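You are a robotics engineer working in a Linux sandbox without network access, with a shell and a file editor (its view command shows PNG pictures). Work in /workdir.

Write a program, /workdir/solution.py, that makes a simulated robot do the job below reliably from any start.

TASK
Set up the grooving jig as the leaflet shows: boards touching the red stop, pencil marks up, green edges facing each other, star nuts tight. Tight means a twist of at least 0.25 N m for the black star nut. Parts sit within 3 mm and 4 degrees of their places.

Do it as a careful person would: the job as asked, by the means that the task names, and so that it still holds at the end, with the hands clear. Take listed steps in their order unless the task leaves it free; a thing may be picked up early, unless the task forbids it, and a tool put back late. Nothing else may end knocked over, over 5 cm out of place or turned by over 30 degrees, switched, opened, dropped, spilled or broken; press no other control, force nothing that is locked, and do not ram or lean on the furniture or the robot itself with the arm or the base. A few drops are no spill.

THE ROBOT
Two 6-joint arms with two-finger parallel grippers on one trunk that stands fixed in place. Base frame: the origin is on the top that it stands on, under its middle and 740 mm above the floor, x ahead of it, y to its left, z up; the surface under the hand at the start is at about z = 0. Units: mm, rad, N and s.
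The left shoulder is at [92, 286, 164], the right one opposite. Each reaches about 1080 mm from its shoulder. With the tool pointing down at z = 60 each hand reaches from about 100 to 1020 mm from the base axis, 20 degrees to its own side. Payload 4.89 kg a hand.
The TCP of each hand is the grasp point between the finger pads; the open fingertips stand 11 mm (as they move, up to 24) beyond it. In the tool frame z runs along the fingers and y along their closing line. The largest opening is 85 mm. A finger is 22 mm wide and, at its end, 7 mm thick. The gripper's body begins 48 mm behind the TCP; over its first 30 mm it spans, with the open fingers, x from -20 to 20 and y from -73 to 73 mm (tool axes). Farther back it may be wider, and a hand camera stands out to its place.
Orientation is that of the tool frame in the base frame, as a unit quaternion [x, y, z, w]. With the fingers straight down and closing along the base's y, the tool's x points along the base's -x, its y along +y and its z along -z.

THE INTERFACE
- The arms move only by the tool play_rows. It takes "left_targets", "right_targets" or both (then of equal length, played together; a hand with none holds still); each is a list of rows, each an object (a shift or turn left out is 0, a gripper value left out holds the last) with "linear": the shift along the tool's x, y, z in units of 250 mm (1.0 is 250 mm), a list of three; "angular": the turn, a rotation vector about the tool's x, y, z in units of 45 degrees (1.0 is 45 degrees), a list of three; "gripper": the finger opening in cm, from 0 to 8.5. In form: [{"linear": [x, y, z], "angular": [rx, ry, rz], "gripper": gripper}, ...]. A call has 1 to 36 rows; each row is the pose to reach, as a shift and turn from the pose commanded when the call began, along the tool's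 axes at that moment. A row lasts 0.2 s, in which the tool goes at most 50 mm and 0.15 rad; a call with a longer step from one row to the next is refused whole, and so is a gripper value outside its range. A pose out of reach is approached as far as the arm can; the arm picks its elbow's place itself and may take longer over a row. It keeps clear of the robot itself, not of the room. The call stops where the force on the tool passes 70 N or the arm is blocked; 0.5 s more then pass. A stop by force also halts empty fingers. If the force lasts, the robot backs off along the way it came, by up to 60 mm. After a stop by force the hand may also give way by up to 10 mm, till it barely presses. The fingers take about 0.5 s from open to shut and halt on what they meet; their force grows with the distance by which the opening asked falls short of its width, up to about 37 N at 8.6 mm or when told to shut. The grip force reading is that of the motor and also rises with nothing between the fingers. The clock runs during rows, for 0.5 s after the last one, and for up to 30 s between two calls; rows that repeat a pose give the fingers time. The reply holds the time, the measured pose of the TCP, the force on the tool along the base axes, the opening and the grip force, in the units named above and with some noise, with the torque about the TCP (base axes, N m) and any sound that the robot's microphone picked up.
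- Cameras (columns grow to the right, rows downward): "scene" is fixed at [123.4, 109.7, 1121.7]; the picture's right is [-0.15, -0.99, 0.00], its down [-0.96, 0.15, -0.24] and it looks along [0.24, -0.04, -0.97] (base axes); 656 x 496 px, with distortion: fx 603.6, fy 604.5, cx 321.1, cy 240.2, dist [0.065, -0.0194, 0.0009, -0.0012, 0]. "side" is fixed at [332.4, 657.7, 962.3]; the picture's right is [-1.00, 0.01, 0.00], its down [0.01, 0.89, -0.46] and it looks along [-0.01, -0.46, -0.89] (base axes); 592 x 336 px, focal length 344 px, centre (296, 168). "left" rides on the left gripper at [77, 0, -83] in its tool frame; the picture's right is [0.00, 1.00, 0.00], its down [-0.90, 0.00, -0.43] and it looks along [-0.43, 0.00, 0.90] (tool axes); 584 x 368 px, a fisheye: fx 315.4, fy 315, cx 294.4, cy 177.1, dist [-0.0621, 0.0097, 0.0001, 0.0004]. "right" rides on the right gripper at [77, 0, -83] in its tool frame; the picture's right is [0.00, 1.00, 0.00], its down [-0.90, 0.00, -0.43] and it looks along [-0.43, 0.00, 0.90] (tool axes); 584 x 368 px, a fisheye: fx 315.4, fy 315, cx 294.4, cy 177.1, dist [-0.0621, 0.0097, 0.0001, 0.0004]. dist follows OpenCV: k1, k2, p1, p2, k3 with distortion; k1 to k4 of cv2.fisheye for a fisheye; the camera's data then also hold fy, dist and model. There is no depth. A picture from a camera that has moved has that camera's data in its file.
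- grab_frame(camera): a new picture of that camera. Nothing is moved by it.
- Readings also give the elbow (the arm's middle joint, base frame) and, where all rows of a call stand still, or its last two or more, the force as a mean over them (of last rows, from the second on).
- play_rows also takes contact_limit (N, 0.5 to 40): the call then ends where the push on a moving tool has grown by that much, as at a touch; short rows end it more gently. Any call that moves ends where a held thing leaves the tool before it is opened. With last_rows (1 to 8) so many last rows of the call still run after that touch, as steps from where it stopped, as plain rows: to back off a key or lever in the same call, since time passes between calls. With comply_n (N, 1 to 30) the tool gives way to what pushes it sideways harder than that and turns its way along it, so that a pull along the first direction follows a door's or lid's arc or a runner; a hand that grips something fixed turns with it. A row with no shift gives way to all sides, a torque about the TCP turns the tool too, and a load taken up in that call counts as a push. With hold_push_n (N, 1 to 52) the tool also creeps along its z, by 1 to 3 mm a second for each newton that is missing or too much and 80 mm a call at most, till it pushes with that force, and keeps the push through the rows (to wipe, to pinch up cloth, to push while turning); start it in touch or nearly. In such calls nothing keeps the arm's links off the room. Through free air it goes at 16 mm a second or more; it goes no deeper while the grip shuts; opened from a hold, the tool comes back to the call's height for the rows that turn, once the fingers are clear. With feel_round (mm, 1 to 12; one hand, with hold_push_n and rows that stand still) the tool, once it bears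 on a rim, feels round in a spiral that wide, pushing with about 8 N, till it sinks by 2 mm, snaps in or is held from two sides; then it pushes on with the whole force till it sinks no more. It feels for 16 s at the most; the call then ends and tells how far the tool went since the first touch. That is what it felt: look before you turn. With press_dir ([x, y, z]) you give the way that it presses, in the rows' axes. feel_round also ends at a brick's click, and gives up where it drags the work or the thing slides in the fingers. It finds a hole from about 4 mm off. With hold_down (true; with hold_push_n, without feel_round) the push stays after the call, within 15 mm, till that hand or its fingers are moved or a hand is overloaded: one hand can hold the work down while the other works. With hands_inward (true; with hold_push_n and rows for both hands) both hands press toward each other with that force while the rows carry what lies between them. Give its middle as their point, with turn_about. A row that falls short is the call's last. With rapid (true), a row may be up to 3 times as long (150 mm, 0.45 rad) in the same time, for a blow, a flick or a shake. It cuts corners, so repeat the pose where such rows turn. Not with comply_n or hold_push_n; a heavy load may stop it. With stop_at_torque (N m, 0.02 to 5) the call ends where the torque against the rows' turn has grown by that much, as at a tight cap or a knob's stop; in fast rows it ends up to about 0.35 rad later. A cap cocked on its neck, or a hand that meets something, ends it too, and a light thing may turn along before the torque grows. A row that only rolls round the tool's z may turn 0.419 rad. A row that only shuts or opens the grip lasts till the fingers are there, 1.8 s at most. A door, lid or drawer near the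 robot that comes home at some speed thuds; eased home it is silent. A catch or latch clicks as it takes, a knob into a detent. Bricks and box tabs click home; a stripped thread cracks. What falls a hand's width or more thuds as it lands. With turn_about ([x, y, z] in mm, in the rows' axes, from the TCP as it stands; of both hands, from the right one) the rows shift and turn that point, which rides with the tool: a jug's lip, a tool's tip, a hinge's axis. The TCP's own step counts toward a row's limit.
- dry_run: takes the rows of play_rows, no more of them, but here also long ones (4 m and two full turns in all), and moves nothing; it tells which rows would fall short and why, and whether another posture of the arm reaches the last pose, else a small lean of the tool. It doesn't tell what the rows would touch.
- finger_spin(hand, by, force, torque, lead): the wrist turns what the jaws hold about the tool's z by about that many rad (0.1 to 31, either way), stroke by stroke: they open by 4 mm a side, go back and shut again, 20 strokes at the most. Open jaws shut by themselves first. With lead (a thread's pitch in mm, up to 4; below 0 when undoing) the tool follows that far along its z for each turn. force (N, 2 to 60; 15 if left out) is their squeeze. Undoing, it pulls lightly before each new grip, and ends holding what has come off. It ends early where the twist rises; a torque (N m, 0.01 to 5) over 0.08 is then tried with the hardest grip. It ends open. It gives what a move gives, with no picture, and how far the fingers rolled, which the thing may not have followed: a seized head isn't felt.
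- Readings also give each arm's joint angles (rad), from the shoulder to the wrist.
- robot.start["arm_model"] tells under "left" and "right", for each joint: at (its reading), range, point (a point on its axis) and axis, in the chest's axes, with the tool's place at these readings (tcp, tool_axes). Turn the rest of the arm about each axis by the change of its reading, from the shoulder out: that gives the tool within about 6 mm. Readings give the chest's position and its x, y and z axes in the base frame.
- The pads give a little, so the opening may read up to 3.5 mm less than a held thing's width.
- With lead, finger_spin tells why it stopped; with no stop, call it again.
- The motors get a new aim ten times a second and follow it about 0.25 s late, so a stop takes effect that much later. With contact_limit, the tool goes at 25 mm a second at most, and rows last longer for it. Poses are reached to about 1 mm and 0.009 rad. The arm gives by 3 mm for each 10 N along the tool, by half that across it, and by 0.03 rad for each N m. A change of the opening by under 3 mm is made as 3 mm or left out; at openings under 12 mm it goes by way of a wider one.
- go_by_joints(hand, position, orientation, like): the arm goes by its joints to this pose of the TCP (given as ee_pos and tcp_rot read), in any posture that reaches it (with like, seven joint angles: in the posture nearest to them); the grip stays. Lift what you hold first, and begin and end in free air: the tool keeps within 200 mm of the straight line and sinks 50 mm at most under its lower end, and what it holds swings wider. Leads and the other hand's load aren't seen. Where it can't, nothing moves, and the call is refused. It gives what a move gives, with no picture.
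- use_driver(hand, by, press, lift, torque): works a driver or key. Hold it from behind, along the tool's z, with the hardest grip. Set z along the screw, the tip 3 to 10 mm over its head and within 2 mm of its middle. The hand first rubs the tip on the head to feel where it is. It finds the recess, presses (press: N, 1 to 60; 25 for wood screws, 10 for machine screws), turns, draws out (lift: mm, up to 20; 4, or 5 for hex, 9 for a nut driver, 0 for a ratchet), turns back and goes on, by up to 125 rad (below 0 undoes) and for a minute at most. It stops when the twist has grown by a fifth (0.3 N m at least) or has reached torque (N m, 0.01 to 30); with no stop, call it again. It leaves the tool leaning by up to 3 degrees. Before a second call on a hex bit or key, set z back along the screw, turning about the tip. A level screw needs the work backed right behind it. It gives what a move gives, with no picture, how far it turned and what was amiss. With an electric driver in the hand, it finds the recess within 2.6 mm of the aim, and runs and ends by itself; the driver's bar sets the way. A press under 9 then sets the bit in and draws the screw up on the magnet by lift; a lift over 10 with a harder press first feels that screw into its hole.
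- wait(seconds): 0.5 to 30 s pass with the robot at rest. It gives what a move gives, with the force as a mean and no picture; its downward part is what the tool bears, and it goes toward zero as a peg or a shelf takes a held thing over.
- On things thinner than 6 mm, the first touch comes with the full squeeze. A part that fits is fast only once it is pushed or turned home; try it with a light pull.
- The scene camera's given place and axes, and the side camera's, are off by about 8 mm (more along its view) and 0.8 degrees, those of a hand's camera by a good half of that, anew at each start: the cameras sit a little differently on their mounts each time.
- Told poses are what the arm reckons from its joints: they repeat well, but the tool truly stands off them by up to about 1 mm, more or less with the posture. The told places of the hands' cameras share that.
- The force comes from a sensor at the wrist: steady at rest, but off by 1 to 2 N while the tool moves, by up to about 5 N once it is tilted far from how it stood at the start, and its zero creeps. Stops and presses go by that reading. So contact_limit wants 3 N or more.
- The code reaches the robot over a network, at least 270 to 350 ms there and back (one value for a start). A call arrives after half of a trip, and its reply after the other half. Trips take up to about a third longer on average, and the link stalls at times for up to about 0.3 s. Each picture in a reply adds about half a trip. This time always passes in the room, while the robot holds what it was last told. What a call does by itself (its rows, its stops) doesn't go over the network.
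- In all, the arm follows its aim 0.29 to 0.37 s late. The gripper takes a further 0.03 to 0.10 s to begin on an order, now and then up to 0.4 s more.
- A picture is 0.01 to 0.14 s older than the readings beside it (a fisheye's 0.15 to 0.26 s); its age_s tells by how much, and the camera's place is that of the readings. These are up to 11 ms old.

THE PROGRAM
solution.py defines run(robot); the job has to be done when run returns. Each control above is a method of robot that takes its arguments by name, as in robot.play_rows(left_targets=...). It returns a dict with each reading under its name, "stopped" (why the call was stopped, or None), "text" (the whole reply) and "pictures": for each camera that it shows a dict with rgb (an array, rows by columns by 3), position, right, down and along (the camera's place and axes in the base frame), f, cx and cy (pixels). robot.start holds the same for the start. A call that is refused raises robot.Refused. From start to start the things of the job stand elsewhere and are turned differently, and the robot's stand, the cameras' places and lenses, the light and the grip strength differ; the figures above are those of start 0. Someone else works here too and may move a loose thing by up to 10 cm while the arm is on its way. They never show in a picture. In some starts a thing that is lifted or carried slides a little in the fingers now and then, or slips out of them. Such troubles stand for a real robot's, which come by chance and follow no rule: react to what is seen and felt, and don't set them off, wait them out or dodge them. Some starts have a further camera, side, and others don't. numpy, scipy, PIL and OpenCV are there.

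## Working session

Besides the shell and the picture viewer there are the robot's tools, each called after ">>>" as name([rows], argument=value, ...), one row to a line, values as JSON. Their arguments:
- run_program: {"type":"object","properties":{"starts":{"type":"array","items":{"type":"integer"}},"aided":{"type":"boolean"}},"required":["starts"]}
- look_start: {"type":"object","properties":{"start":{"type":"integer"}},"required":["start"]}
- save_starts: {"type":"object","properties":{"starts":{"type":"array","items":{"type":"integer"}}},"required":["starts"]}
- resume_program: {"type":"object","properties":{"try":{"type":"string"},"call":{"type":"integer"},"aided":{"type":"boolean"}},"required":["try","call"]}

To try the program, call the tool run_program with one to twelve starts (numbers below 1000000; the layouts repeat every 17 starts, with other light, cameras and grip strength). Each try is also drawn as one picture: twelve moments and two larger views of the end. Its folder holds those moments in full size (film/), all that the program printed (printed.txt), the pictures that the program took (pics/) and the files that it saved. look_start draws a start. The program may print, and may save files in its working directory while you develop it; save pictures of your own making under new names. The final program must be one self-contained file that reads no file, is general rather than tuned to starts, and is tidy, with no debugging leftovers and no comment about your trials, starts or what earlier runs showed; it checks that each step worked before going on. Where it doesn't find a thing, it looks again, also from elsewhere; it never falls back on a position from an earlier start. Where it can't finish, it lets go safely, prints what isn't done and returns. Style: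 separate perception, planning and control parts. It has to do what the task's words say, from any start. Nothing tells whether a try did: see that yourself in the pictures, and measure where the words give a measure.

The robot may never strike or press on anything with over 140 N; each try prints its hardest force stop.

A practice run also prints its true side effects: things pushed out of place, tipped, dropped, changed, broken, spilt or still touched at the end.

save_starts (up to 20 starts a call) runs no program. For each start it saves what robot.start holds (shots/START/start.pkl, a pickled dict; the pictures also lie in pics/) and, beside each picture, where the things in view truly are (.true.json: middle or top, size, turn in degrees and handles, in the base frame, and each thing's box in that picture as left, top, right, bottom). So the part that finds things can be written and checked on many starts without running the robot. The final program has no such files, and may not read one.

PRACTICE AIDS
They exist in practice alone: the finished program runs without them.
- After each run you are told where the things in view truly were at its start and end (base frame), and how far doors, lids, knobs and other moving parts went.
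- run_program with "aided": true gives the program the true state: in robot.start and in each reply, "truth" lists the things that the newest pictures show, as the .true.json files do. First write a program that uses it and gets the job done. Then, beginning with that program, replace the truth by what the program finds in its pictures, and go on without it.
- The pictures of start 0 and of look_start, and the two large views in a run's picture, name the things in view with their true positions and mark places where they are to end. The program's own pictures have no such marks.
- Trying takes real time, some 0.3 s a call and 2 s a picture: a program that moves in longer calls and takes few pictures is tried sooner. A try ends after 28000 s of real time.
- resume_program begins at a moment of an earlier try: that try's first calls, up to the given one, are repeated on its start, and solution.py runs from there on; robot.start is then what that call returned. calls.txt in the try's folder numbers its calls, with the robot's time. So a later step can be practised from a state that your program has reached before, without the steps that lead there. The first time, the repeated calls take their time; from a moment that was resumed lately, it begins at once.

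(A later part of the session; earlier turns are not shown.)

```bash
cd /workdir && sed -n 1,330p src/c_plan.py
```

```text
# ======================================================================================
# Planning
# ======================================================================================

class ArmModel:
    """Closed-form kinematics of one arm, elbow up, for a batch of tool poses."""

    BALLS_OF_FOOT, BALLS_TO_ELBOW = 2, 22
    MOST_LEAN_BACK, MOST_BEND = np.radians(53), np.radians(160.5)    # near these the arm meets the robot's body

    def __init__(self, model, chest):
        points, axes = np.array(model["point"]) + chest, np.array(model["axis"])
        across = axes[1]

        def in_plane(link):
            return length(link - across * (link @ across))

        self.base = points[0]
        self.sense = axes[0][2]
        self.shoulder_side, self.elbow_side, self.wrist_side = (points[[1, 3, 5]] - self.base) @ across
        self.upper, self.fore = in_plane(points[3] - points[1]), in_plane(points[4] - points[3])
        self.wrist = abs((points[6] - points[5]) @ axes[5])
        self.hand = abs((np.array(model["tcp"]) + chest - points[5]) @ axes[6])
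        self.limits = np.array(model["range"])[[0, 1, 3, 4, 5, 6]]
        self.limits[1, 0], self.limits[2, 1] = -self.MOST_LEAN_BACK, self.MOST_BEND

    def bearing(self, poses):
        """The direction of the arm's plane."""
        centre = poses[..., :3, 3] - self.hand * poses[..., :3, 2] - self.base
        sine = np.clip(self.wrist_side / length(centre[..., :2]), -1, 1)
        return np.arctan2(centre[..., 1], centre[..., 0]) - np.arcsin(sine)

    def solve(self, poses):
        """Joint angles, the joints' places, and how far (rad) the nearest joint is from its limit."""
        along = poses[:, :3, 2]
        centre = poses[:, :3, 3] - self.hand * along
        bearing = self.bearing(poses)
        out, across = heading(bearing), heading(bearing + np.pi / 2)
        link = unit(np.cross(along, across))
        reach = centre - self.wrist * link - self.base
        ahead, above = (reach * out).sum(1), reach[:, 2]
        cosine = (ahead ** 2 + above ** 2 - self.upper ** 2 - self.fore ** 2) / (2 * self.upper * self.fore)
        bend = np.arccos(np.clip(cosine, -1, 1))
        lean = np.arctan2(ahead, above) - np.arctan2(self.fore * np.sin(bend), self.upper + self.fore * np.cos(bend))
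        roll = np.arctan2((np.cross(-link, poses[:, :3, 0]) * along).sum(1), -(link * poses[:, :3, 0]).sum(1))
        joints = np.stack([self.sense * bearing, lean, bend,
                           lean + bend + np.arctan2(link[:, 2], (link * out).sum(1)),
                           np.pi / 2 - self.sense * np.arcsin(np.clip((along * across).sum(1), -1, 1)),
                           self.sense * roll], 1)
        room = np.minimum(joints - self.limits[:, 0], self.limits[:, 1] - joints).min(1)
        room = np.minimum(room, (length((centre - self.base)[:, :2]) - abs(self.wrist_side) - 20) / 100)
        room = np.minimum(room, bend - 0.25)
        shoulder = self.base + self.shoulder_side * across
        upper = self.upper * (np.sin(lean)[:, None] * out + np.cos(lean)[:, None] * UP)
        places = {"shoulder": shoulder, "upper end": shoulder + upper,
                  "elbow": self.base + upper + self.elbow_side * across,
                  "fore end": self.base + ahead[:, None] * out + above[:, None] * UP + self.elbow_side * across,
                  "wrist": centre - self.wrist * link, "centre": centre, "flange": centre + 100 * along,
                  "across": across, "link": link, "along": along}
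        return joints, places, room

    def balls(self, poses):
        """The arm without its gripper as balls (x, y, z, radius), from its foot to its flange."""
        at = self.solve(poses)[1]
        base = np.broadcast_to(self.base, at["centre"].shape)
        outward = np.sign(self.shoulder_side) * at["across"]
        chain = [(base * (1, 1, 0), base * (1, 1, 0.5), 2, 78), (base + 15 * UP, at["shoulder"] + 15 * outward, 4, 66),
                 (at["shoulder"], at["upper end"], 9, 60), (at["upper end"] + 15 * outward, at["elbow"], 3, 66),
                 (at["elbow"], at["fore end"], 8, 48), (at["fore end"] - 15 * outward, at["wrist"], 4, 48),
                 (at["wrist"] - 15 * at["link"], at["centre"], 3, 48),
                 (at["centre"] - 15 * at["along"], at["flange"], 3, 46)]
        balls = []
        for start, end, count, radius in chain:
            middles = start[:, None] + np.linspace(0, 1, count)[:, None] * (end - start)[:, None]
            balls.append(np.concatenate([middles, np.full((len(poses), count, 1), radius)], 2))
        return np.concatenate(balls, 1)

    def split(self, pose):
        """A tool pose as position, lean, and a yaw that never takes the wrist through its stop."""
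        lean = turn_between(-UP, pose[:3, 2])
        yaw = yaw_of(rigid(turn=-lean) @ pose @ FINGERS_DOWN)
        bearing = self.bearing(pose)
        return np.r_[pose[:3, 3], lean, bearing + wrap(yaw - bearing)]

    @staticmethod
    def join(state):
        return rigid(state[:3], state[3:6]) @ level(yaw=state[6]) @ FINGERS_DOWN

    def rows_through(self, poses, shift, turn):
        """Poses along straight legs between the given ones, in steps that ease in and out."""
        rows = []
        for start, end in zip(map(self.split, poses), map(self.split, poses[1:])):
            change = end - start
            rolls_only = length(change[:3]) < 0.5 and length(change[3:6]) < 0.005
            swing = abs(change[6]) / (2.7 if rolls_only else 1) + length(change[3:6])
            count = int(np.ceil(max(length(change[:3]) / shift, swing / turn, 1)))
            weights = np.r_[0.5, np.ones(count - 1), 0.5] if count > 1 else np.ones(1)
            rows += [self.join(start + part * change) for part in np.cumsum(weights) / weights.sum()]
        return rows


class Boxes:
    """A set of boxes, made from (frame, blocks in that frame) pairs."""

    def __init__(self, groups):
        groups = [(frame, np.reshape(blocks, (-1, 2, 3))) for frame, blocks in groups]
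        self.middles = np.concatenate([carry(frame, blocks.mean(1)) for frame, blocks in groups])
        self.axes = np.concatenate([np.tile(frame[:3, :3], (len(blocks), 1, 1)) for frame, blocks in groups])
        self.halves = np.concatenate([(blocks[:, 1] - blocks[:, 0]) / 2 for _, blocks in groups])

    def gap_to_balls(self, balls):
        """The least distance to each set of balls."""
        local = np.einsum("bij,nkbi->nkbj", self.axes, balls[:, :, None, :3] - self.middles, optimize=True)
        return (length(np.maximum(abs(local) - self.halves, 0)) - balls[:, :, None, 3]).min((1, 2))

    def gap_to_boxes(self, poses, others):
        """A lower bound on the distance to other boxes, with this set carried to each of the poses."""
        axes = poses[:, None, :3, :3] @ self.axes
        offsets = others.middles - (self.middles @ poses[:, :3, :3].swapaxes(1, 2) + poses[:, None, :3, 3])[:, :, None]
        overlap = abs(np.einsum("nkij,bil->nkbjl", axes, others.axes, optimize=True))
        own = abs(offsets @ axes) - self.halves[:, None] - (overlap * others.halves[:, None]).sum(4)
        theirs = (abs(np.einsum("nkbi,bil->nkbl", offsets, others.axes, optimize=True)) - others.halves
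                  - (overlap * self.halves[:, None, :, None]).sum(3))
        return np.maximum(own.max(3), theirs.max(3)).min((1, 2))


@dataclass(eq=False)
class Part:
    kind: Kind
    pose: np.ndarray
    placed: bool = False

    @property
    def middle(self):
        return carry(self.pose, self.kind.middle)


@dataclass(eq=False)
class Slot:
    """A place in the jig, in the jig's frame; the part fits as well at each of the `turns`."""
    kind: Kind
    pose: np.ndarray
    turns: tuple = (0.0,)
    part: Part = None
    checked: bool = False


def leaflet_slots():
    """The places of the parts, in the order in which the leaflet fills them."""
    any_way, stack = tuple(np.arange(12) * np.pi / 6), BOARD.thickness + RAIL.thickness
    return ([Slot(BOARD, level(STOP_FACE - BOARD.length / 2, sign * BOARD.width / 2, BOARD.thickness)) for sign in (1, -1)]
            + [Slot(STRIP, level(0, sign * STUD_Y, STRIP.thickness), (0.0, np.pi)) for sign in (1, -1)]
            + [Slot(RAIL, level(sign * STUD_X, 0, stack, -sign * np.pi / 2)) for sign in (1, -1)]
            + [Slot(WASHER, level(*stud[:2], stack + WASHER.thickness), any_way) for stud in STUDS]
            + [Slot(NUT, level(*stud[:2], stack + WASHER.thickness + NUT.thickness), any_way) for stud in STUDS])


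class Scene:
    """What is known to be on the table."""

    TABLE = ((-2000, -2000, -100), (2000, 2000, 0))
    MAST = [((-150, -52, 0), (75, 52, 150)), ((-60, -45, 0), (45, 45, 1100))]
    OFF_LIMITS = {"left": ((-600, -800, 0), (90, 0, 1100)), "right": ((-600, 0, 0), (90, 800, 1100))}    # beyond the mast
    UNSEEN = [((100, -800, 0), (900, 800, 70)), ((560, -450, 0), (900, 450, 270)), ((685, -2000, 0), (900, 2000, 2000))]
    WALL = [((-2000, -BENCH_BACK - 200, -JIG_TOP), (2000, -BENCH_BACK, 2000))]
    BENCH_ENDS = [((x, -BENCH_BACK, -JIG_TOP), (x + 10, BENCH_BACK, 100)) for x in (-BENCH_HALF - 10, BENCH_HALF)]
    JIG_BLOCKS = [((JIG_ENDS[0], -JIG_HALF[1], -JIG_TOP), (JIG_ENDS[1], JIG_HALF[1], 0)),
                  ((STOP_FACE, -STOP_HALF, 0), (STOP_BACK, STOP_HALF, STOP_HEIGHT))]
    STUD_BLOCKS = [(stud - (STUD_RADIUS, STUD_RADIUS, 0), stud + (STUD_RADIUS, STUD_RADIUS, STUD_HEIGHT)) for stud in STUDS]

    def __init__(self):
        self.jig = self.leaflet = None
        self.parts, self.slots = [], leaflet_slots()

    @property
    def placed(self):
        return [part for part in self.parts if part.placed]

    def loose(self, kind):
        return [part for part in self.parts if part.kind is kind and not part.placed]

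    def slots_of(self, kind):
        return [slot for slot in self.slots if slot.kind is kind]

    def missing(self, kind):
        """How many parts of this kind are still to be found."""
        wanted = sum(slot.part is None for slot in self.slots_of(kind)) if self.slots_of(kind) else 1
        return wanted - len(self.loose(kind))

    def add(self, kind, poses):
        """Notes parts at these poses, as far as they are new and wanted."""
        for part in (Part(kind, pose) for pose in poses):
            known = [other for other in self.parts if other.kind is kind or other.kind is NUT and kind is WASHER]
            new = all(length(other.middle - part.middle) > 0.7 * other.kind.width for other in known)
            if new and self.missing(kind) > 0 and not self.on_leaflet(part.middle):
                self.parts.append(part)

    def occupy(self, slot, part):
        slot.part, part.placed = part, True

    def vacate(self, part):
        part.placed = False
        for slot in self.slots:
            if slot.part is part:
                slot.part, slot.checked = None, False

    def name_of(self, slot):
        return f"{slot.kind.name} {self.slots_of(slot.kind).index(slot) + 1}"

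    def misfit(self, part, slot):
        """By what shift and what angle the part is off the slot."""
        off = inverse(self.jig @ slot.pose) @ part.pose
        turn = 0.0 if part.kind.discs else min(abs(wrap(yaw_of(off) - turn)) for turn in slot.turns)
        return off[:3, 3], np.hypot(turn, tilt_of(off))

    def expected(self, slot):
        """Where to look for the slot's part: a board where it last lay, a part on studs in its very place."""
        off = inverse(self.jig @ slot.pose) @ slot.part.pose
        if slot.kind is BOARD:
            return self.jig @ slot.pose @ level(*off[:2, 3], 0, yaw_of(off))
        return self.jig @ slot.pose

    def fits(self, part, slot):
        """Whether the part lies in the slot, or so that pushing, pressing or screwing will get it there."""
        shift, turn = self.misfit(part, slot)
        if part.kind is BOARD:
            return -115 < shift[0] < 2 and -4 < shift[1] * np.sign(slot.pose[1, 3]) < 15 and abs(shift[2]) < 3 and turn < 0.06
        sinks = part.kind.underside(inverse(self.jig) @ part.pose) < STUD_HEIGHT + (2 if part.kind is NUT else -1)
        return length(shift[:2]) < 3.5 and shift[2] > -3 and sinks and turn < (0.3 if part.kind.discs else 0.15)

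    def adopt(self, part):
        """Counts a loose part as placed if it lies in an empty slot."""
        for slot in self.slots_of(part.kind):
            if slot.part is None and self.fits(part, slot):
                self.occupy(slot, part)
                break
        return part.placed

    def note_push(self, slot, start):
        """Moves the slot's board to where a push along the x of `start` has brought it."""
        lies = inverse(self.jig) @ slot.part.pose
        axis = int(abs(start[1, 0]) > 0.5)
        lies[axis, 3] = slot.pose[axis, 3] - 10 * (slot.pose[0, 3] - lies[0, 3] > 22)
        slot.part.pose = self.jig @ (level(*lies[:3, 3]) if axis else lies)

    def things(self, without=None):
        """All that stands on the table, as (frame, boxes in that frame) pairs."""
        groups = [(np.eye(4), self.MAST)]
        if self.leaflet is None:
            return groups + [(np.eye(4), self.UNSEEN)]
        half = LEAFLET_WIDTH / 2 + 5
        groups += [(self.jig, self.JIG_BLOCKS + self.STUD_BLOCKS + self.WALL),
                   (self.leaflet @ rigid(turn=(0, -LEAFLET_SLOPE, 0)), ((0, -half, -200), (LEAFLET_LENGTH, half, 3)))]
        return groups + [group for part in self.parts if part is not without for group in part.kind.solids(part.pose)]

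    def on_leaflet(self, point):
        """What seems to lie there is only printed."""
        local = carry(inverse(self.leaflet), point)
        return local[0] > 5 and abs(local[1]) < LEAFLET_WIDTH / 2 + 20

    def on_bench(self, points, margin):
        local = carry(inverse(self.jig), points)
        return (abs(local[..., 0]) < BENCH_HALF - margin) & (local[..., 1] > margin - BENCH_BACK)

    def obstacles(self, side, without=None):
        return Boxes([(np.eye(4), [self.TABLE, self.OFF_LIMITS[side]])] + self.things(without))


class Space:
    """The room that one arm has, with its fingers at some opening and perhaps a load in them."""

    MARGIN = 12.0
    SHYNESS = np.r_[8, 8, 12, 16, 29, 29, np.full(16, 16)]    # how far the robot keeps its hand off the balls of its own arm

    def __init__(self, arm, obstacles, other_arm, gap, load=()):
        self.arm, self.obstacles, self.other_arm = arm, obstacles, other_arm
        self.body = Boxes([(np.eye(4), hand_blocks(gap)), (np.eye(4), CAMERA_BLOCK), *load])

    def clearance(self, poses):
        """The least distance to anything at each of these tool poses; below zero also out of reach."""
        poses = np.asarray(poses)
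        balls = self.arm.balls(poses)
        near = np.concatenate([balls[:, :self.arm.BALLS_TO_ELBOW], np.tile(self.other_arm, (len(poses), 1, 1))], 1)
        near[..., :3] = (near[..., :3] - poses[:, None, :3, 3]) @ poses[:, :3, :3]
        near[..., 3] += np.resize(self.SHYNESS, near.shape[1])
        between = length(balls[:, :, None, :3] - self.other_arm[:, :3]) - balls[:, :, None, 3] - self.other_arm[:, 3]
        gaps = [self.body.gap_to_boxes(poses, self.obstacles), self.body.gap_to_balls(near), between.min((1, 2)) - 15,
                self.obstacles.gap_to_balls(balls[:, self.arm.BALLS_OF_FOOT:]) - 5]
        return np.where(self.arm.solve(poses)[2] > 0.04, np.min(gaps, 0), -1e3)

    def along(self, poses):
        return self.clearance(self.arm.rows_through(poses, 15, 0.08)).min()

    def route(self, start, goal):
        """Poses through which the tool gets clear from start to goal, or None."""
        ends = self.clearance([start, goal])
        if ends[1] < 0:
            return None
        needed = min(self.MARGIN, ends.min() - 1)

        def free(*poses):
            return self.along(poses) >= needed

        def ways():
            yield []
            for lift in (0, 50):
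                rises = [(end, max(start[2, 3], goal[2, 3]) + lift - end[2, 3]) for end in (start, goal)]
                yield [shifted(end, rise * UP) for end, rise in rises if rise > 1]
            outward, inward, stops = [], [], self.stops_between(start, goal)
            for stop in stops[self.clearance(stops) > needed][:120]:
                if free(start, stop):
                    outward.append(stop)
                    yield from ([stop, *more] for more in [[]] + [[other] for other in inward[:4]])
                if free(stop, goal):
                    inward.append(stop)
                    yield from ([other, stop] for other in outward[:4])

        return next(([*way, goal] for way in ways() if free(start, *way, goal)), None)

    def stops_between(self, start, goal):
        """Poses scattered about the arc round the arm's foot, none lower than its lower end; the nearest to it first."""
        chance, cost = np.random.default_rng(0), np.array([1, 1, 1, 300, 300, 300, 150])
        start, goal = self.arm.split(start), self.arm.split(goal)
        shares = np.clip(chance.uniform(-0.2, 1.2, 500), 0, 1)
        ends = np.array([start, goal])[:, :2] - self.arm.base[:2]
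        radii, angles = (np.interp(shares, (0, 1), both) for both in (length(ends), np.arctan2(ends[:, 1], ends[:, 0])))
        stops = start + shares[:, None] * (goal - start)
        stops[:, :3] = self.arm.base + radii[:, None] * heading(angles)
```

```bash
cd /workdir && sed -n 330,640p src/c_plan.py
```

```text
        stops[:, :3] = self.arm.base + radii[:, None] * heading(angles)
        stops[:, 2] = chance.uniform(min(start[2], goal[2]), max(start[2], goal[2]) + 120, 500)
        scatter = chance.uniform(0.5, 2, (500, 1)) * chance.normal(0, (90, 90, 0, 0, 0, 0, 0.5), stops.shape)
        stops += scatter
        order = np.argsort(length((stops - start) * cost) + length((stops - goal) * cost) + length(scatter * cost))
        return np.array([self.arm.join(stop) for stop in stops[order]])


PARKED = {"left": tool_pose((300, 720, 400), 0.8), "right": tool_pose((300, -720, 400), -0.8)}
OTHER_SIDE = {"left": "right", "right": "left"}
GRIP_DEPTH, PINCH_START, RELEASE, MOST_SLANT = 9.5, 2.5, 4.5, np.radians(56)
ROUND_YAWS = np.radians(np.add.outer((0, 30, 15, 45), np.arange(0, 360, 60))).ravel()


def lift_for(kind):
    """How high a part is lifted: over all that lies about, and a long part higher, as it may swing."""
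    return 72 + 0.09 * kind.length


@dataclass
class Grip:
    """A way to hold a part: `hold` is the tool's pose in the part's frame."""
    side: str
    part: Part
    hold: np.ndarray
    opening: float

    def tool_at(self, part_pose):
        return part_pose @ self.hold


def is_pinch(kind, hold):
    return kind is WASHER and carry(inverse(hold), kind.middle)[2] > tip_reach(kind.width)


def hold_with_tips_at(kind, tips):
    return tips @ rigid((0, 0, -tip_reach(kind.width)))


def flat_holds(kind, plain):
    """Holds across a flat part, handiest first; `plain` ones are upright and near its middle."""
    offsets = np.arange(0, 46 if plain else kind.length / 2 - 14, 15)
    leans = (0,) if plain else np.radians((0, 15, -15, 30, -30))
    options = itertools.product(np.r_[offsets, -offsets[1:]], leans, (GRIP_DEPTH, GRIP_DEPTH - 2), (0, np.pi))
    for offset, lean, depth, yaw in sorted(options, key=lambda one: abs(one[0]) + 120 * abs(one[1]) - 20 * one[2]):
        yield hold_with_tips_at(kind, tool_pose((offset, 0, 8 * abs(np.sin(lean)) - depth), yaw, lean))


def straight_holds(kind):
    """Holds along a round part's axis; a nut is best taken between its lobes."""
    for depth, yaw in itertools.product((13, 10) if kind is NUT else (4.5,), ROUND_YAWS):
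        yield hold_with_tips_at(kind, tool_pose((0, 0, -depth), yaw))


def level_diameters(part):
    """The yaws at which level fingers close along a diameter of a round part."""
    axis = part.pose[:3, 2]
    if abs(axis[2]) > (0.97 if part.kind is NUT else 0.995):
        return yaw_of(part.pose) + ROUND_YAWS[:12 if part.kind is NUT else None]
    return np.arctan2(axis[1], axis[0]) + np.array([0, np.pi])


def rim_holds(part):
    """Holds on a round part's rim with the fingers level, those first that lie nearest to its axis."""
    seats = ((0, 6.5), (4, 5), (-4, 5), (7, 3), (-7, 3)) if part.kind is NUT else ((0, 4), (5, 3), (-5, 3), (8.5, 3), (-8.5, 3))
    pitches = np.radians((0, 12, -12, 24, -24, 35, -35, 45, -45, 55, -55))
    holds = []
    for yaw, pitch, (aside, beyond) in itertools.product(level_diameters(part), pitches, seats):
        tips = tool_pose(part.middle, yaw, pitch) @ rigid((aside, 0, beyond))
        holds.append(hold_with_tips_at(part.kind, inverse(part.pose) @ tips))
    return sorted(holds, key=lambda hold: round(slant_of(hold) / 0.1))


def pinch_holds(part):
    """Upright fingertips ride up over a washer that lies flat; their corners take it, once they have felt their way down."""
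    leans = np.radians((-40, -30, -50, 30, -22, 22))
    for aside, lean, yaw in itertools.product((0, 2, -2), leans, level_diameters(part)):
        corner = tool_pose(part.middle + PINCH_START * UP + aside * heading(yaw), yaw, lean)
        yield hold_with_tips_at(WASHER, inverse(part.pose) @ corner @ level(x=-np.sign(lean) * FINGER_HALF))


def fitting_holds(part):
    """The holds in which a part can be fitted to the jig."""
    if not part.kind.discs:
        return list(flat_holds(part.kind, True))
    if part.kind is NUT:
        return list(straight_holds(NUT))
    return [*straight_holds(WASHER), *(rim_holds(part) if tilt_of(part.pose) > 0.1 else ()), *pinch_holds(part)]


def moving_holds(part):
    """The holds in which a part can be laid elsewhere."""
    return rim_holds(part) if part.kind is NUT else fitting_holds(part) if part.kind is WASHER else list(flat_holds(part.kind, False))


def resting_poses(grip):
    """Ways in which the held part can lie at the origin, as lists: upright first, then a nut on its side and on its rim."""
    kind = grip.part.kind
    fall = 4.5 if kind is WASHER else 0.0
    square = level(yaw=-np.arctan2(-grip.hold[0, 1], grip.hold[1, 1]))
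    for tilt in np.radians((0, 49, 86) if kind is NUT else (0,)):
        poses = [rigid(turn=(0, sign * tilt, 0)) @ square for sign in ((1, -1) if tilt else (1,))]
        poses = [shifted(pose, (fall - kind.underside(pose)) * UP) for pose in poses if slant_of(grip.tool_at(pose)) < MOST_SLANT]
        yield [level(yaw=turn * np.pi / 4) @ pose for pose in poses for turn in range(8)]


class Planner:
    """Chooses arms, viewpoints, grips and places to put things down; one arm works while the other is parked."""

    def __init__(self, scene, arms):
        self.scene, self.arms = scene, arms
        self.parked = {side: arm.balls(PARKED[side][None])[0] for side, arm in arms.items()}
        self.working, self.failed_grips, self.chance = "right", [], np.random.default_rng(0)

    def space(self, side, gap, without=None, load=(), other_arm=None):
        other_arm = self.parked[OTHER_SIDE[side]] if other_arm is None else other_arm
        return Space(self.arms[side], self.scene.obstacles(side, without), other_arm, gap, load)

    def sides_for(self, point):
        """The arms, the handier one first."""
        def awkwardness(side):
            return abs(length((point - self.arms[side].base)[:2]) - 450) - 120 * (side == self.working)

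        return sorted(self.arms, key=awkwardness)

    def viewpoints(self, point, height, count, facing=0.0):
        """An arm, and up to `count` poses about `height` over the point from which its camera sees it from different sides."""
        yaws = facing + np.radians((0, 90, -90, 45, -45, 135, -135, 180))
        for extra, back, pitch in ((0, 0, 0), (30, 60, 0), (30, -80, -0.45), (120, 0, -0.2), (120, 110, 0.15), (120, -150, -0.6)):
            poses = np.array([tool_pose(point + (height + extra) * UP - back * heading(yaw), yaw, pitch) for yaw in yaws])
            for side in self.sides_for(point):
                free = np.flatnonzero(self.space(side, FULL_GAP).clearance(poses) > Space.MARGIN + 3)
                if len(free) >= count:
                    others = sorted(free[1:], key=lambda k: abs(abs(wrap(yaws[k] - yaws[free[0]])) - 1.6))
                    return side, list(poses[[free[0], *others][:count]])
        return self.working, []

    def reachable(self, space, poses, lift):
        """Yields the indices of the tool poses that can be come down to from `lift` above."""
        for index, pose in enumerate(poses):
            column = np.array([shifted(pose, height * UP) for height in (0, 20, 45, lift)])
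            if space.arm.solve(column)[2].min() > 0.08 and all(space.clearance(part).min() > 1.2 for part in (column[:1], column[1:])):
                yield index

    def reaches(self, side, pose, gap, part=None, lift=72):
        return bool(list(self.reachable(self.space(side, gap, part), [pose], lift)))

    def headroom(self, grip, pose):
        """How high the part is to be lifted from this pose: less than usual where its end would meet the robot's shoulder."""
        kind = grip.part.kind
        heights = np.linspace(lift_for(kind), 30, 8)
        space = self.space(grip.side, kind.width, grip.part, kind.solids(inverse(grip.hold)))
        room = space.clearance([shifted(grip.tool_at(pose), height * UP) for height in heights])
        return heights[0 if room[0] > 0 else np.argmax(np.minimum(room, Space.MARGIN))]

    def has_failed(self, tool):
        return any(length((tool - failed)[:3, 3]) < 6 and abs(tool[:3, 1] @ failed[:3, 1]) > 0.98 for failed in self.failed_grips)

    def grips(self, part, holds):
        """Yields the grips by which the part can be taken, in the order of the holds."""
        kind, sides = part.kind, self.sides_for(part.middle)
        ajar, shut = ({side: self.space(side, kind.width + spare, part) for side in sides} for spare in (6, 0))
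        for hold, side in itertools.product(holds, sides):
            tool = part.pose @ hold
            if slant_of(tool) > MOST_SLANT or self.has_failed(tool):
                continue
            if list(self.reachable(ajar[side], [tool], lift_for(kind))) and shut[side].clearance([tool])[0] > 0.8:
                spares = () if is_pinch(kind, hold) else (18, 12)
                spare = next((spare for spare in spares if self.reaches(side, tool, kind.width + spare, part)), 6)
                yield Grip(side, part, hold, kind.width + spare)

    def landings(self, grip, places):
        """Yields those of the places where the grip can put the part down."""
        space = self.space(grip.side, grip.part.kind.width + RELEASE, grip.part)
        for index in self.reachable(space, (grip.tool_at(place) for place in places), lift_for(grip.part.kind)):
            if self.headroom(grip, places[index]) == lift_for(grip.part.kind):
                yield places[index]

    def transfer(self, part, places):
        """A grip that takes the part straight to one of the places, and that place; or None."""
        for grip in itertools.islice(self.grips(part, fitting_holds(part)), 60):
            if part.kind is NUT and not self.can_spin(grip.side, grip.tool_at(places[0]), part):
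                continue
            start = self.arms[grip.side].split(grip.tool_at(part.pose))[6]
            handiest = sorted(places, key=lambda place: abs(self.arms[grip.side].split(grip.tool_at(place))[6] - start / 2))
            for place in self.landings(grip, handiest):
                return grip, place
        return None

    def handiest(self, parts, places):
        """The part to take next: one that lies on top, that can go straight to its place, and that is near."""
        parts = sorted(parts, key=lambda part: length(part.middle - places[0][:3, 3]) - 100 * (part.middle[2] > 24))
        return next((part for plan in (self.transfer, self.regrip) for part in parts if plan(part, places)), parts[0])

    def squaring_pushes(self, slack):
        """(slot, start, travel, fingers' gap) of the pushes that the boards need, sideways first, in the jig's frame."""
        from_afar, sideways, lengthways = [], [], []
        for slot, fence in zip(self.scene.slots_of(BOARD), self.scene.slots_of(STRIP)):
            lies, sign = inverse(self.scene.jig) @ slot.part.pose, np.sign(slot.pose[1, 3])
            edge = (sign * carry(lies, [(x * STRIP.length / 2, sign * BOARD.width / 2, 0) for x in (-1, 1)])[:, 1]).max()
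            if edge > BOARD.width + slack and fence.part is None:
                sideways.append((slot, level(0, sign * (edge + 16), 4, -sign * np.pi / 2), edge + 5 - BOARD.width, 66))
            short = (slot.pose - lies)[0, 3]
            if short > 22:
                from_afar.append((slot, level(*carry(lies, (-BOARD.length / 2 - 19, 0, 0))[:2], 4), short, 0))
            elif short > slack:
                lengthways.append((slot, level(lies[0, 3] - BOARD.length / 2 - 19, slot.pose[1, 3], 4), short + 11, 0))
        return from_afar or sideways + lengthways

    def fingertips_at(self, spot, gap, may_lean):
        """An arm, and its pose with the fingertips at the spot and closing along its y, as upright as can be; or None."""
        axes = [(0, 1, 0), (0, -1, 0)] + ([(1, 0, 0), (-1, 0, 0)] if gap == 0 else [])
        leans = [np.zeros(3)] + [angle * np.array(axis) for angle in (0.2, 0.35, 0.5) for axis in axes if may_lean]
        for lean, side, yaw in itertools.product(leans, self.sides_for(spot[:3, 3]), (0, np.pi)):
            pose = spot @ rigid(10 * np.sin(length(lean)) * UP, lean) @ tool_pose(tip_reach(gap) * UP, yaw)
            if self.reaches(side, pose, gap):
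                return side, pose
        return None

    def can_spin(self, side, tool, part):
        """Whether this arm has room to turn its wrist at the tool's pose, or as much as the other has."""
        poses = [tool @ level(yaw=turn * np.pi / 8) for turn in range(16)]
        room = {one: (self.space(one, 58, part).clearance(poses) > 3).sum() for one in self.arms}
        return room[side] >= room[OTHER_SIDE[side]]

    def free_places(self, part, poses):
        """The poses, moved to where the part lies well clear of all else and within easy reach; the best first."""
        spots = np.mgrid[220:541:32, -640:641:32, 0:1].reshape(3, -1).T
        feet = np.array([arm.base * (1, 1, 0) for arm in self.arms.values()])
        spots = spots[(length(spots[:, None] - feet).min(1) > 275) & self.scene.on_bench(spots, 70)]
        others = Boxes(self.scene.things(part) + [(self.scene.jig, Scene.BENCH_ENDS)]
                       + [(level(*foot), ((-85, -85, 0), (85, 85, 100))) for foot in feet])
        options = []
        for pose in poses:
            places = np.array([shifted(pose, spot) for spot in spots])
            room = Boxes([(np.eye(4), part.kind.block)]).gap_to_boxes(places, others)
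            cost = length(spots[:, :2] - part.middle[:2]) - 6 * np.minimum(room, 70)
            options += [(cost[k], places[k]) for k in np.argsort(cost)[:16] if room[k] > 20]
        return [place for _, place in sorted(options, key=lambda option: option[0])]

    def resting_place(self, grip):
        """A free place on the table for the held part, as upright as the grip allows; or None."""
        for poses in resting_poses(grip):
            for place in self.landings(grip, self.free_places(grip.part, poses)):
                return place
        return None

    def neighbours(self, part):
        """The loose parts that may hem this one in, nearest first."""
        body = Boxes(part.kind.solids(part.pose))
        gaps = {other: body.gap_to_boxes(np.eye(4)[None], Boxes(other.kind.solids(other.pose)))[0]
                for kind in (BOARD, STRIP, RAIL, NUT) for other in self.scene.loose(kind) if other is not part}
        return sorted((other for other in gaps if gaps[other] < 25), key=gaps.get)

    def regrip(self, part, places=()):
        """A grip, and a free place on the table from where the part is better to take to `places`; or None."""
        grips = list(itertools.islice(self.grips(part, moving_holds(part)), 40))
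        for rank in range(3 if part.kind is NUT else 1):
            for grip in grips:
                poses = list(resting_poses(grip))[rank]
                if poses and (rank == 0 or not places or tilt_of(poses[0]) < tilt_of(part.pose) - 0.3):
                    for place in itertools.islice(self.landings(grip, self.free_places(part, poses)), 8):
                        with lying_at(part, place):
                            if rank or not places or self.transfer(part, places):
                                return grip, place
        return None

    def slides(self, part):
        """Yields straight shifts, short ones first, that bring the part to where the fingers get round it."""
        others, body = Boxes(self.scene.things(part)), Boxes(part.kind.solids(shifted(part.pose, 3 * UP)))
        least = min(body.gap_to_boxes(np.eye(4)[None], others)[0], 1) - 1
        lanes = [yaw_of(pose) for pose in (self.scene.jig, *(board.pose for board in self.scene.loose(HARDWARE_BOARD)))]
        ways = np.r_[np.add.outer(lanes, np.arange(4) * np.pi / 2).ravel(), np.arange(12) * np.pi / 6]
        for distance, way in itertools.product((28, 12, 52, 92, 152, 232, 6), heading(self.chance.permutation(ways))):
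            path = np.array([rigid(step * way) for step in np.linspace(0, distance, distance // 4 + 1)])
            end = path[-1] @ part.pose
            if body.gap_to_boxes(path, others).min() > least and self.scene.on_bench(end[:3, 3], 45):
                with lying_at(part, end):
                    helps = next(self.grips(part, moving_holds(part)[:150:2]), None)
                if helps:
                    yield distance * way

    def drag(self, part):
        """For a part that the fingers can't get round: an arm, its pose on top of the part, and a shift to a freer spot."""
        upside_down = rigid(turn=(np.pi, 0, 0)) @ part.pose
        top = np.r_[part.middle[:2], -part.kind.underside(upside_down)] if part.kind.discs else part.pose[:3, 3]
        for shift in itertools.islice(self.slides(part), 8):
            along = level(*top + 3 * UP, np.arctan2(shift[1], shift[0]))
            for aside, turn in itertools.product((0, 5, -5, 9, -9), (0, np.pi / 2)):
                plan = self.fingertips_at(along @ level(yaw=turn) @ level(y=aside), 0, True)
                if plan and self.space(plan[0], 0, part).along([plan[1], shifted(plan[1], shift)]) > 1:
                    return *plan, shift
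        return None


@contextlib.contextmanager
def lying_at(part, pose):
    """Lets plans be made as if the part lay at this pose."""
    now, part.pose = part.pose, pose
    try:
        yield
    finally:
        part.pose = now
```

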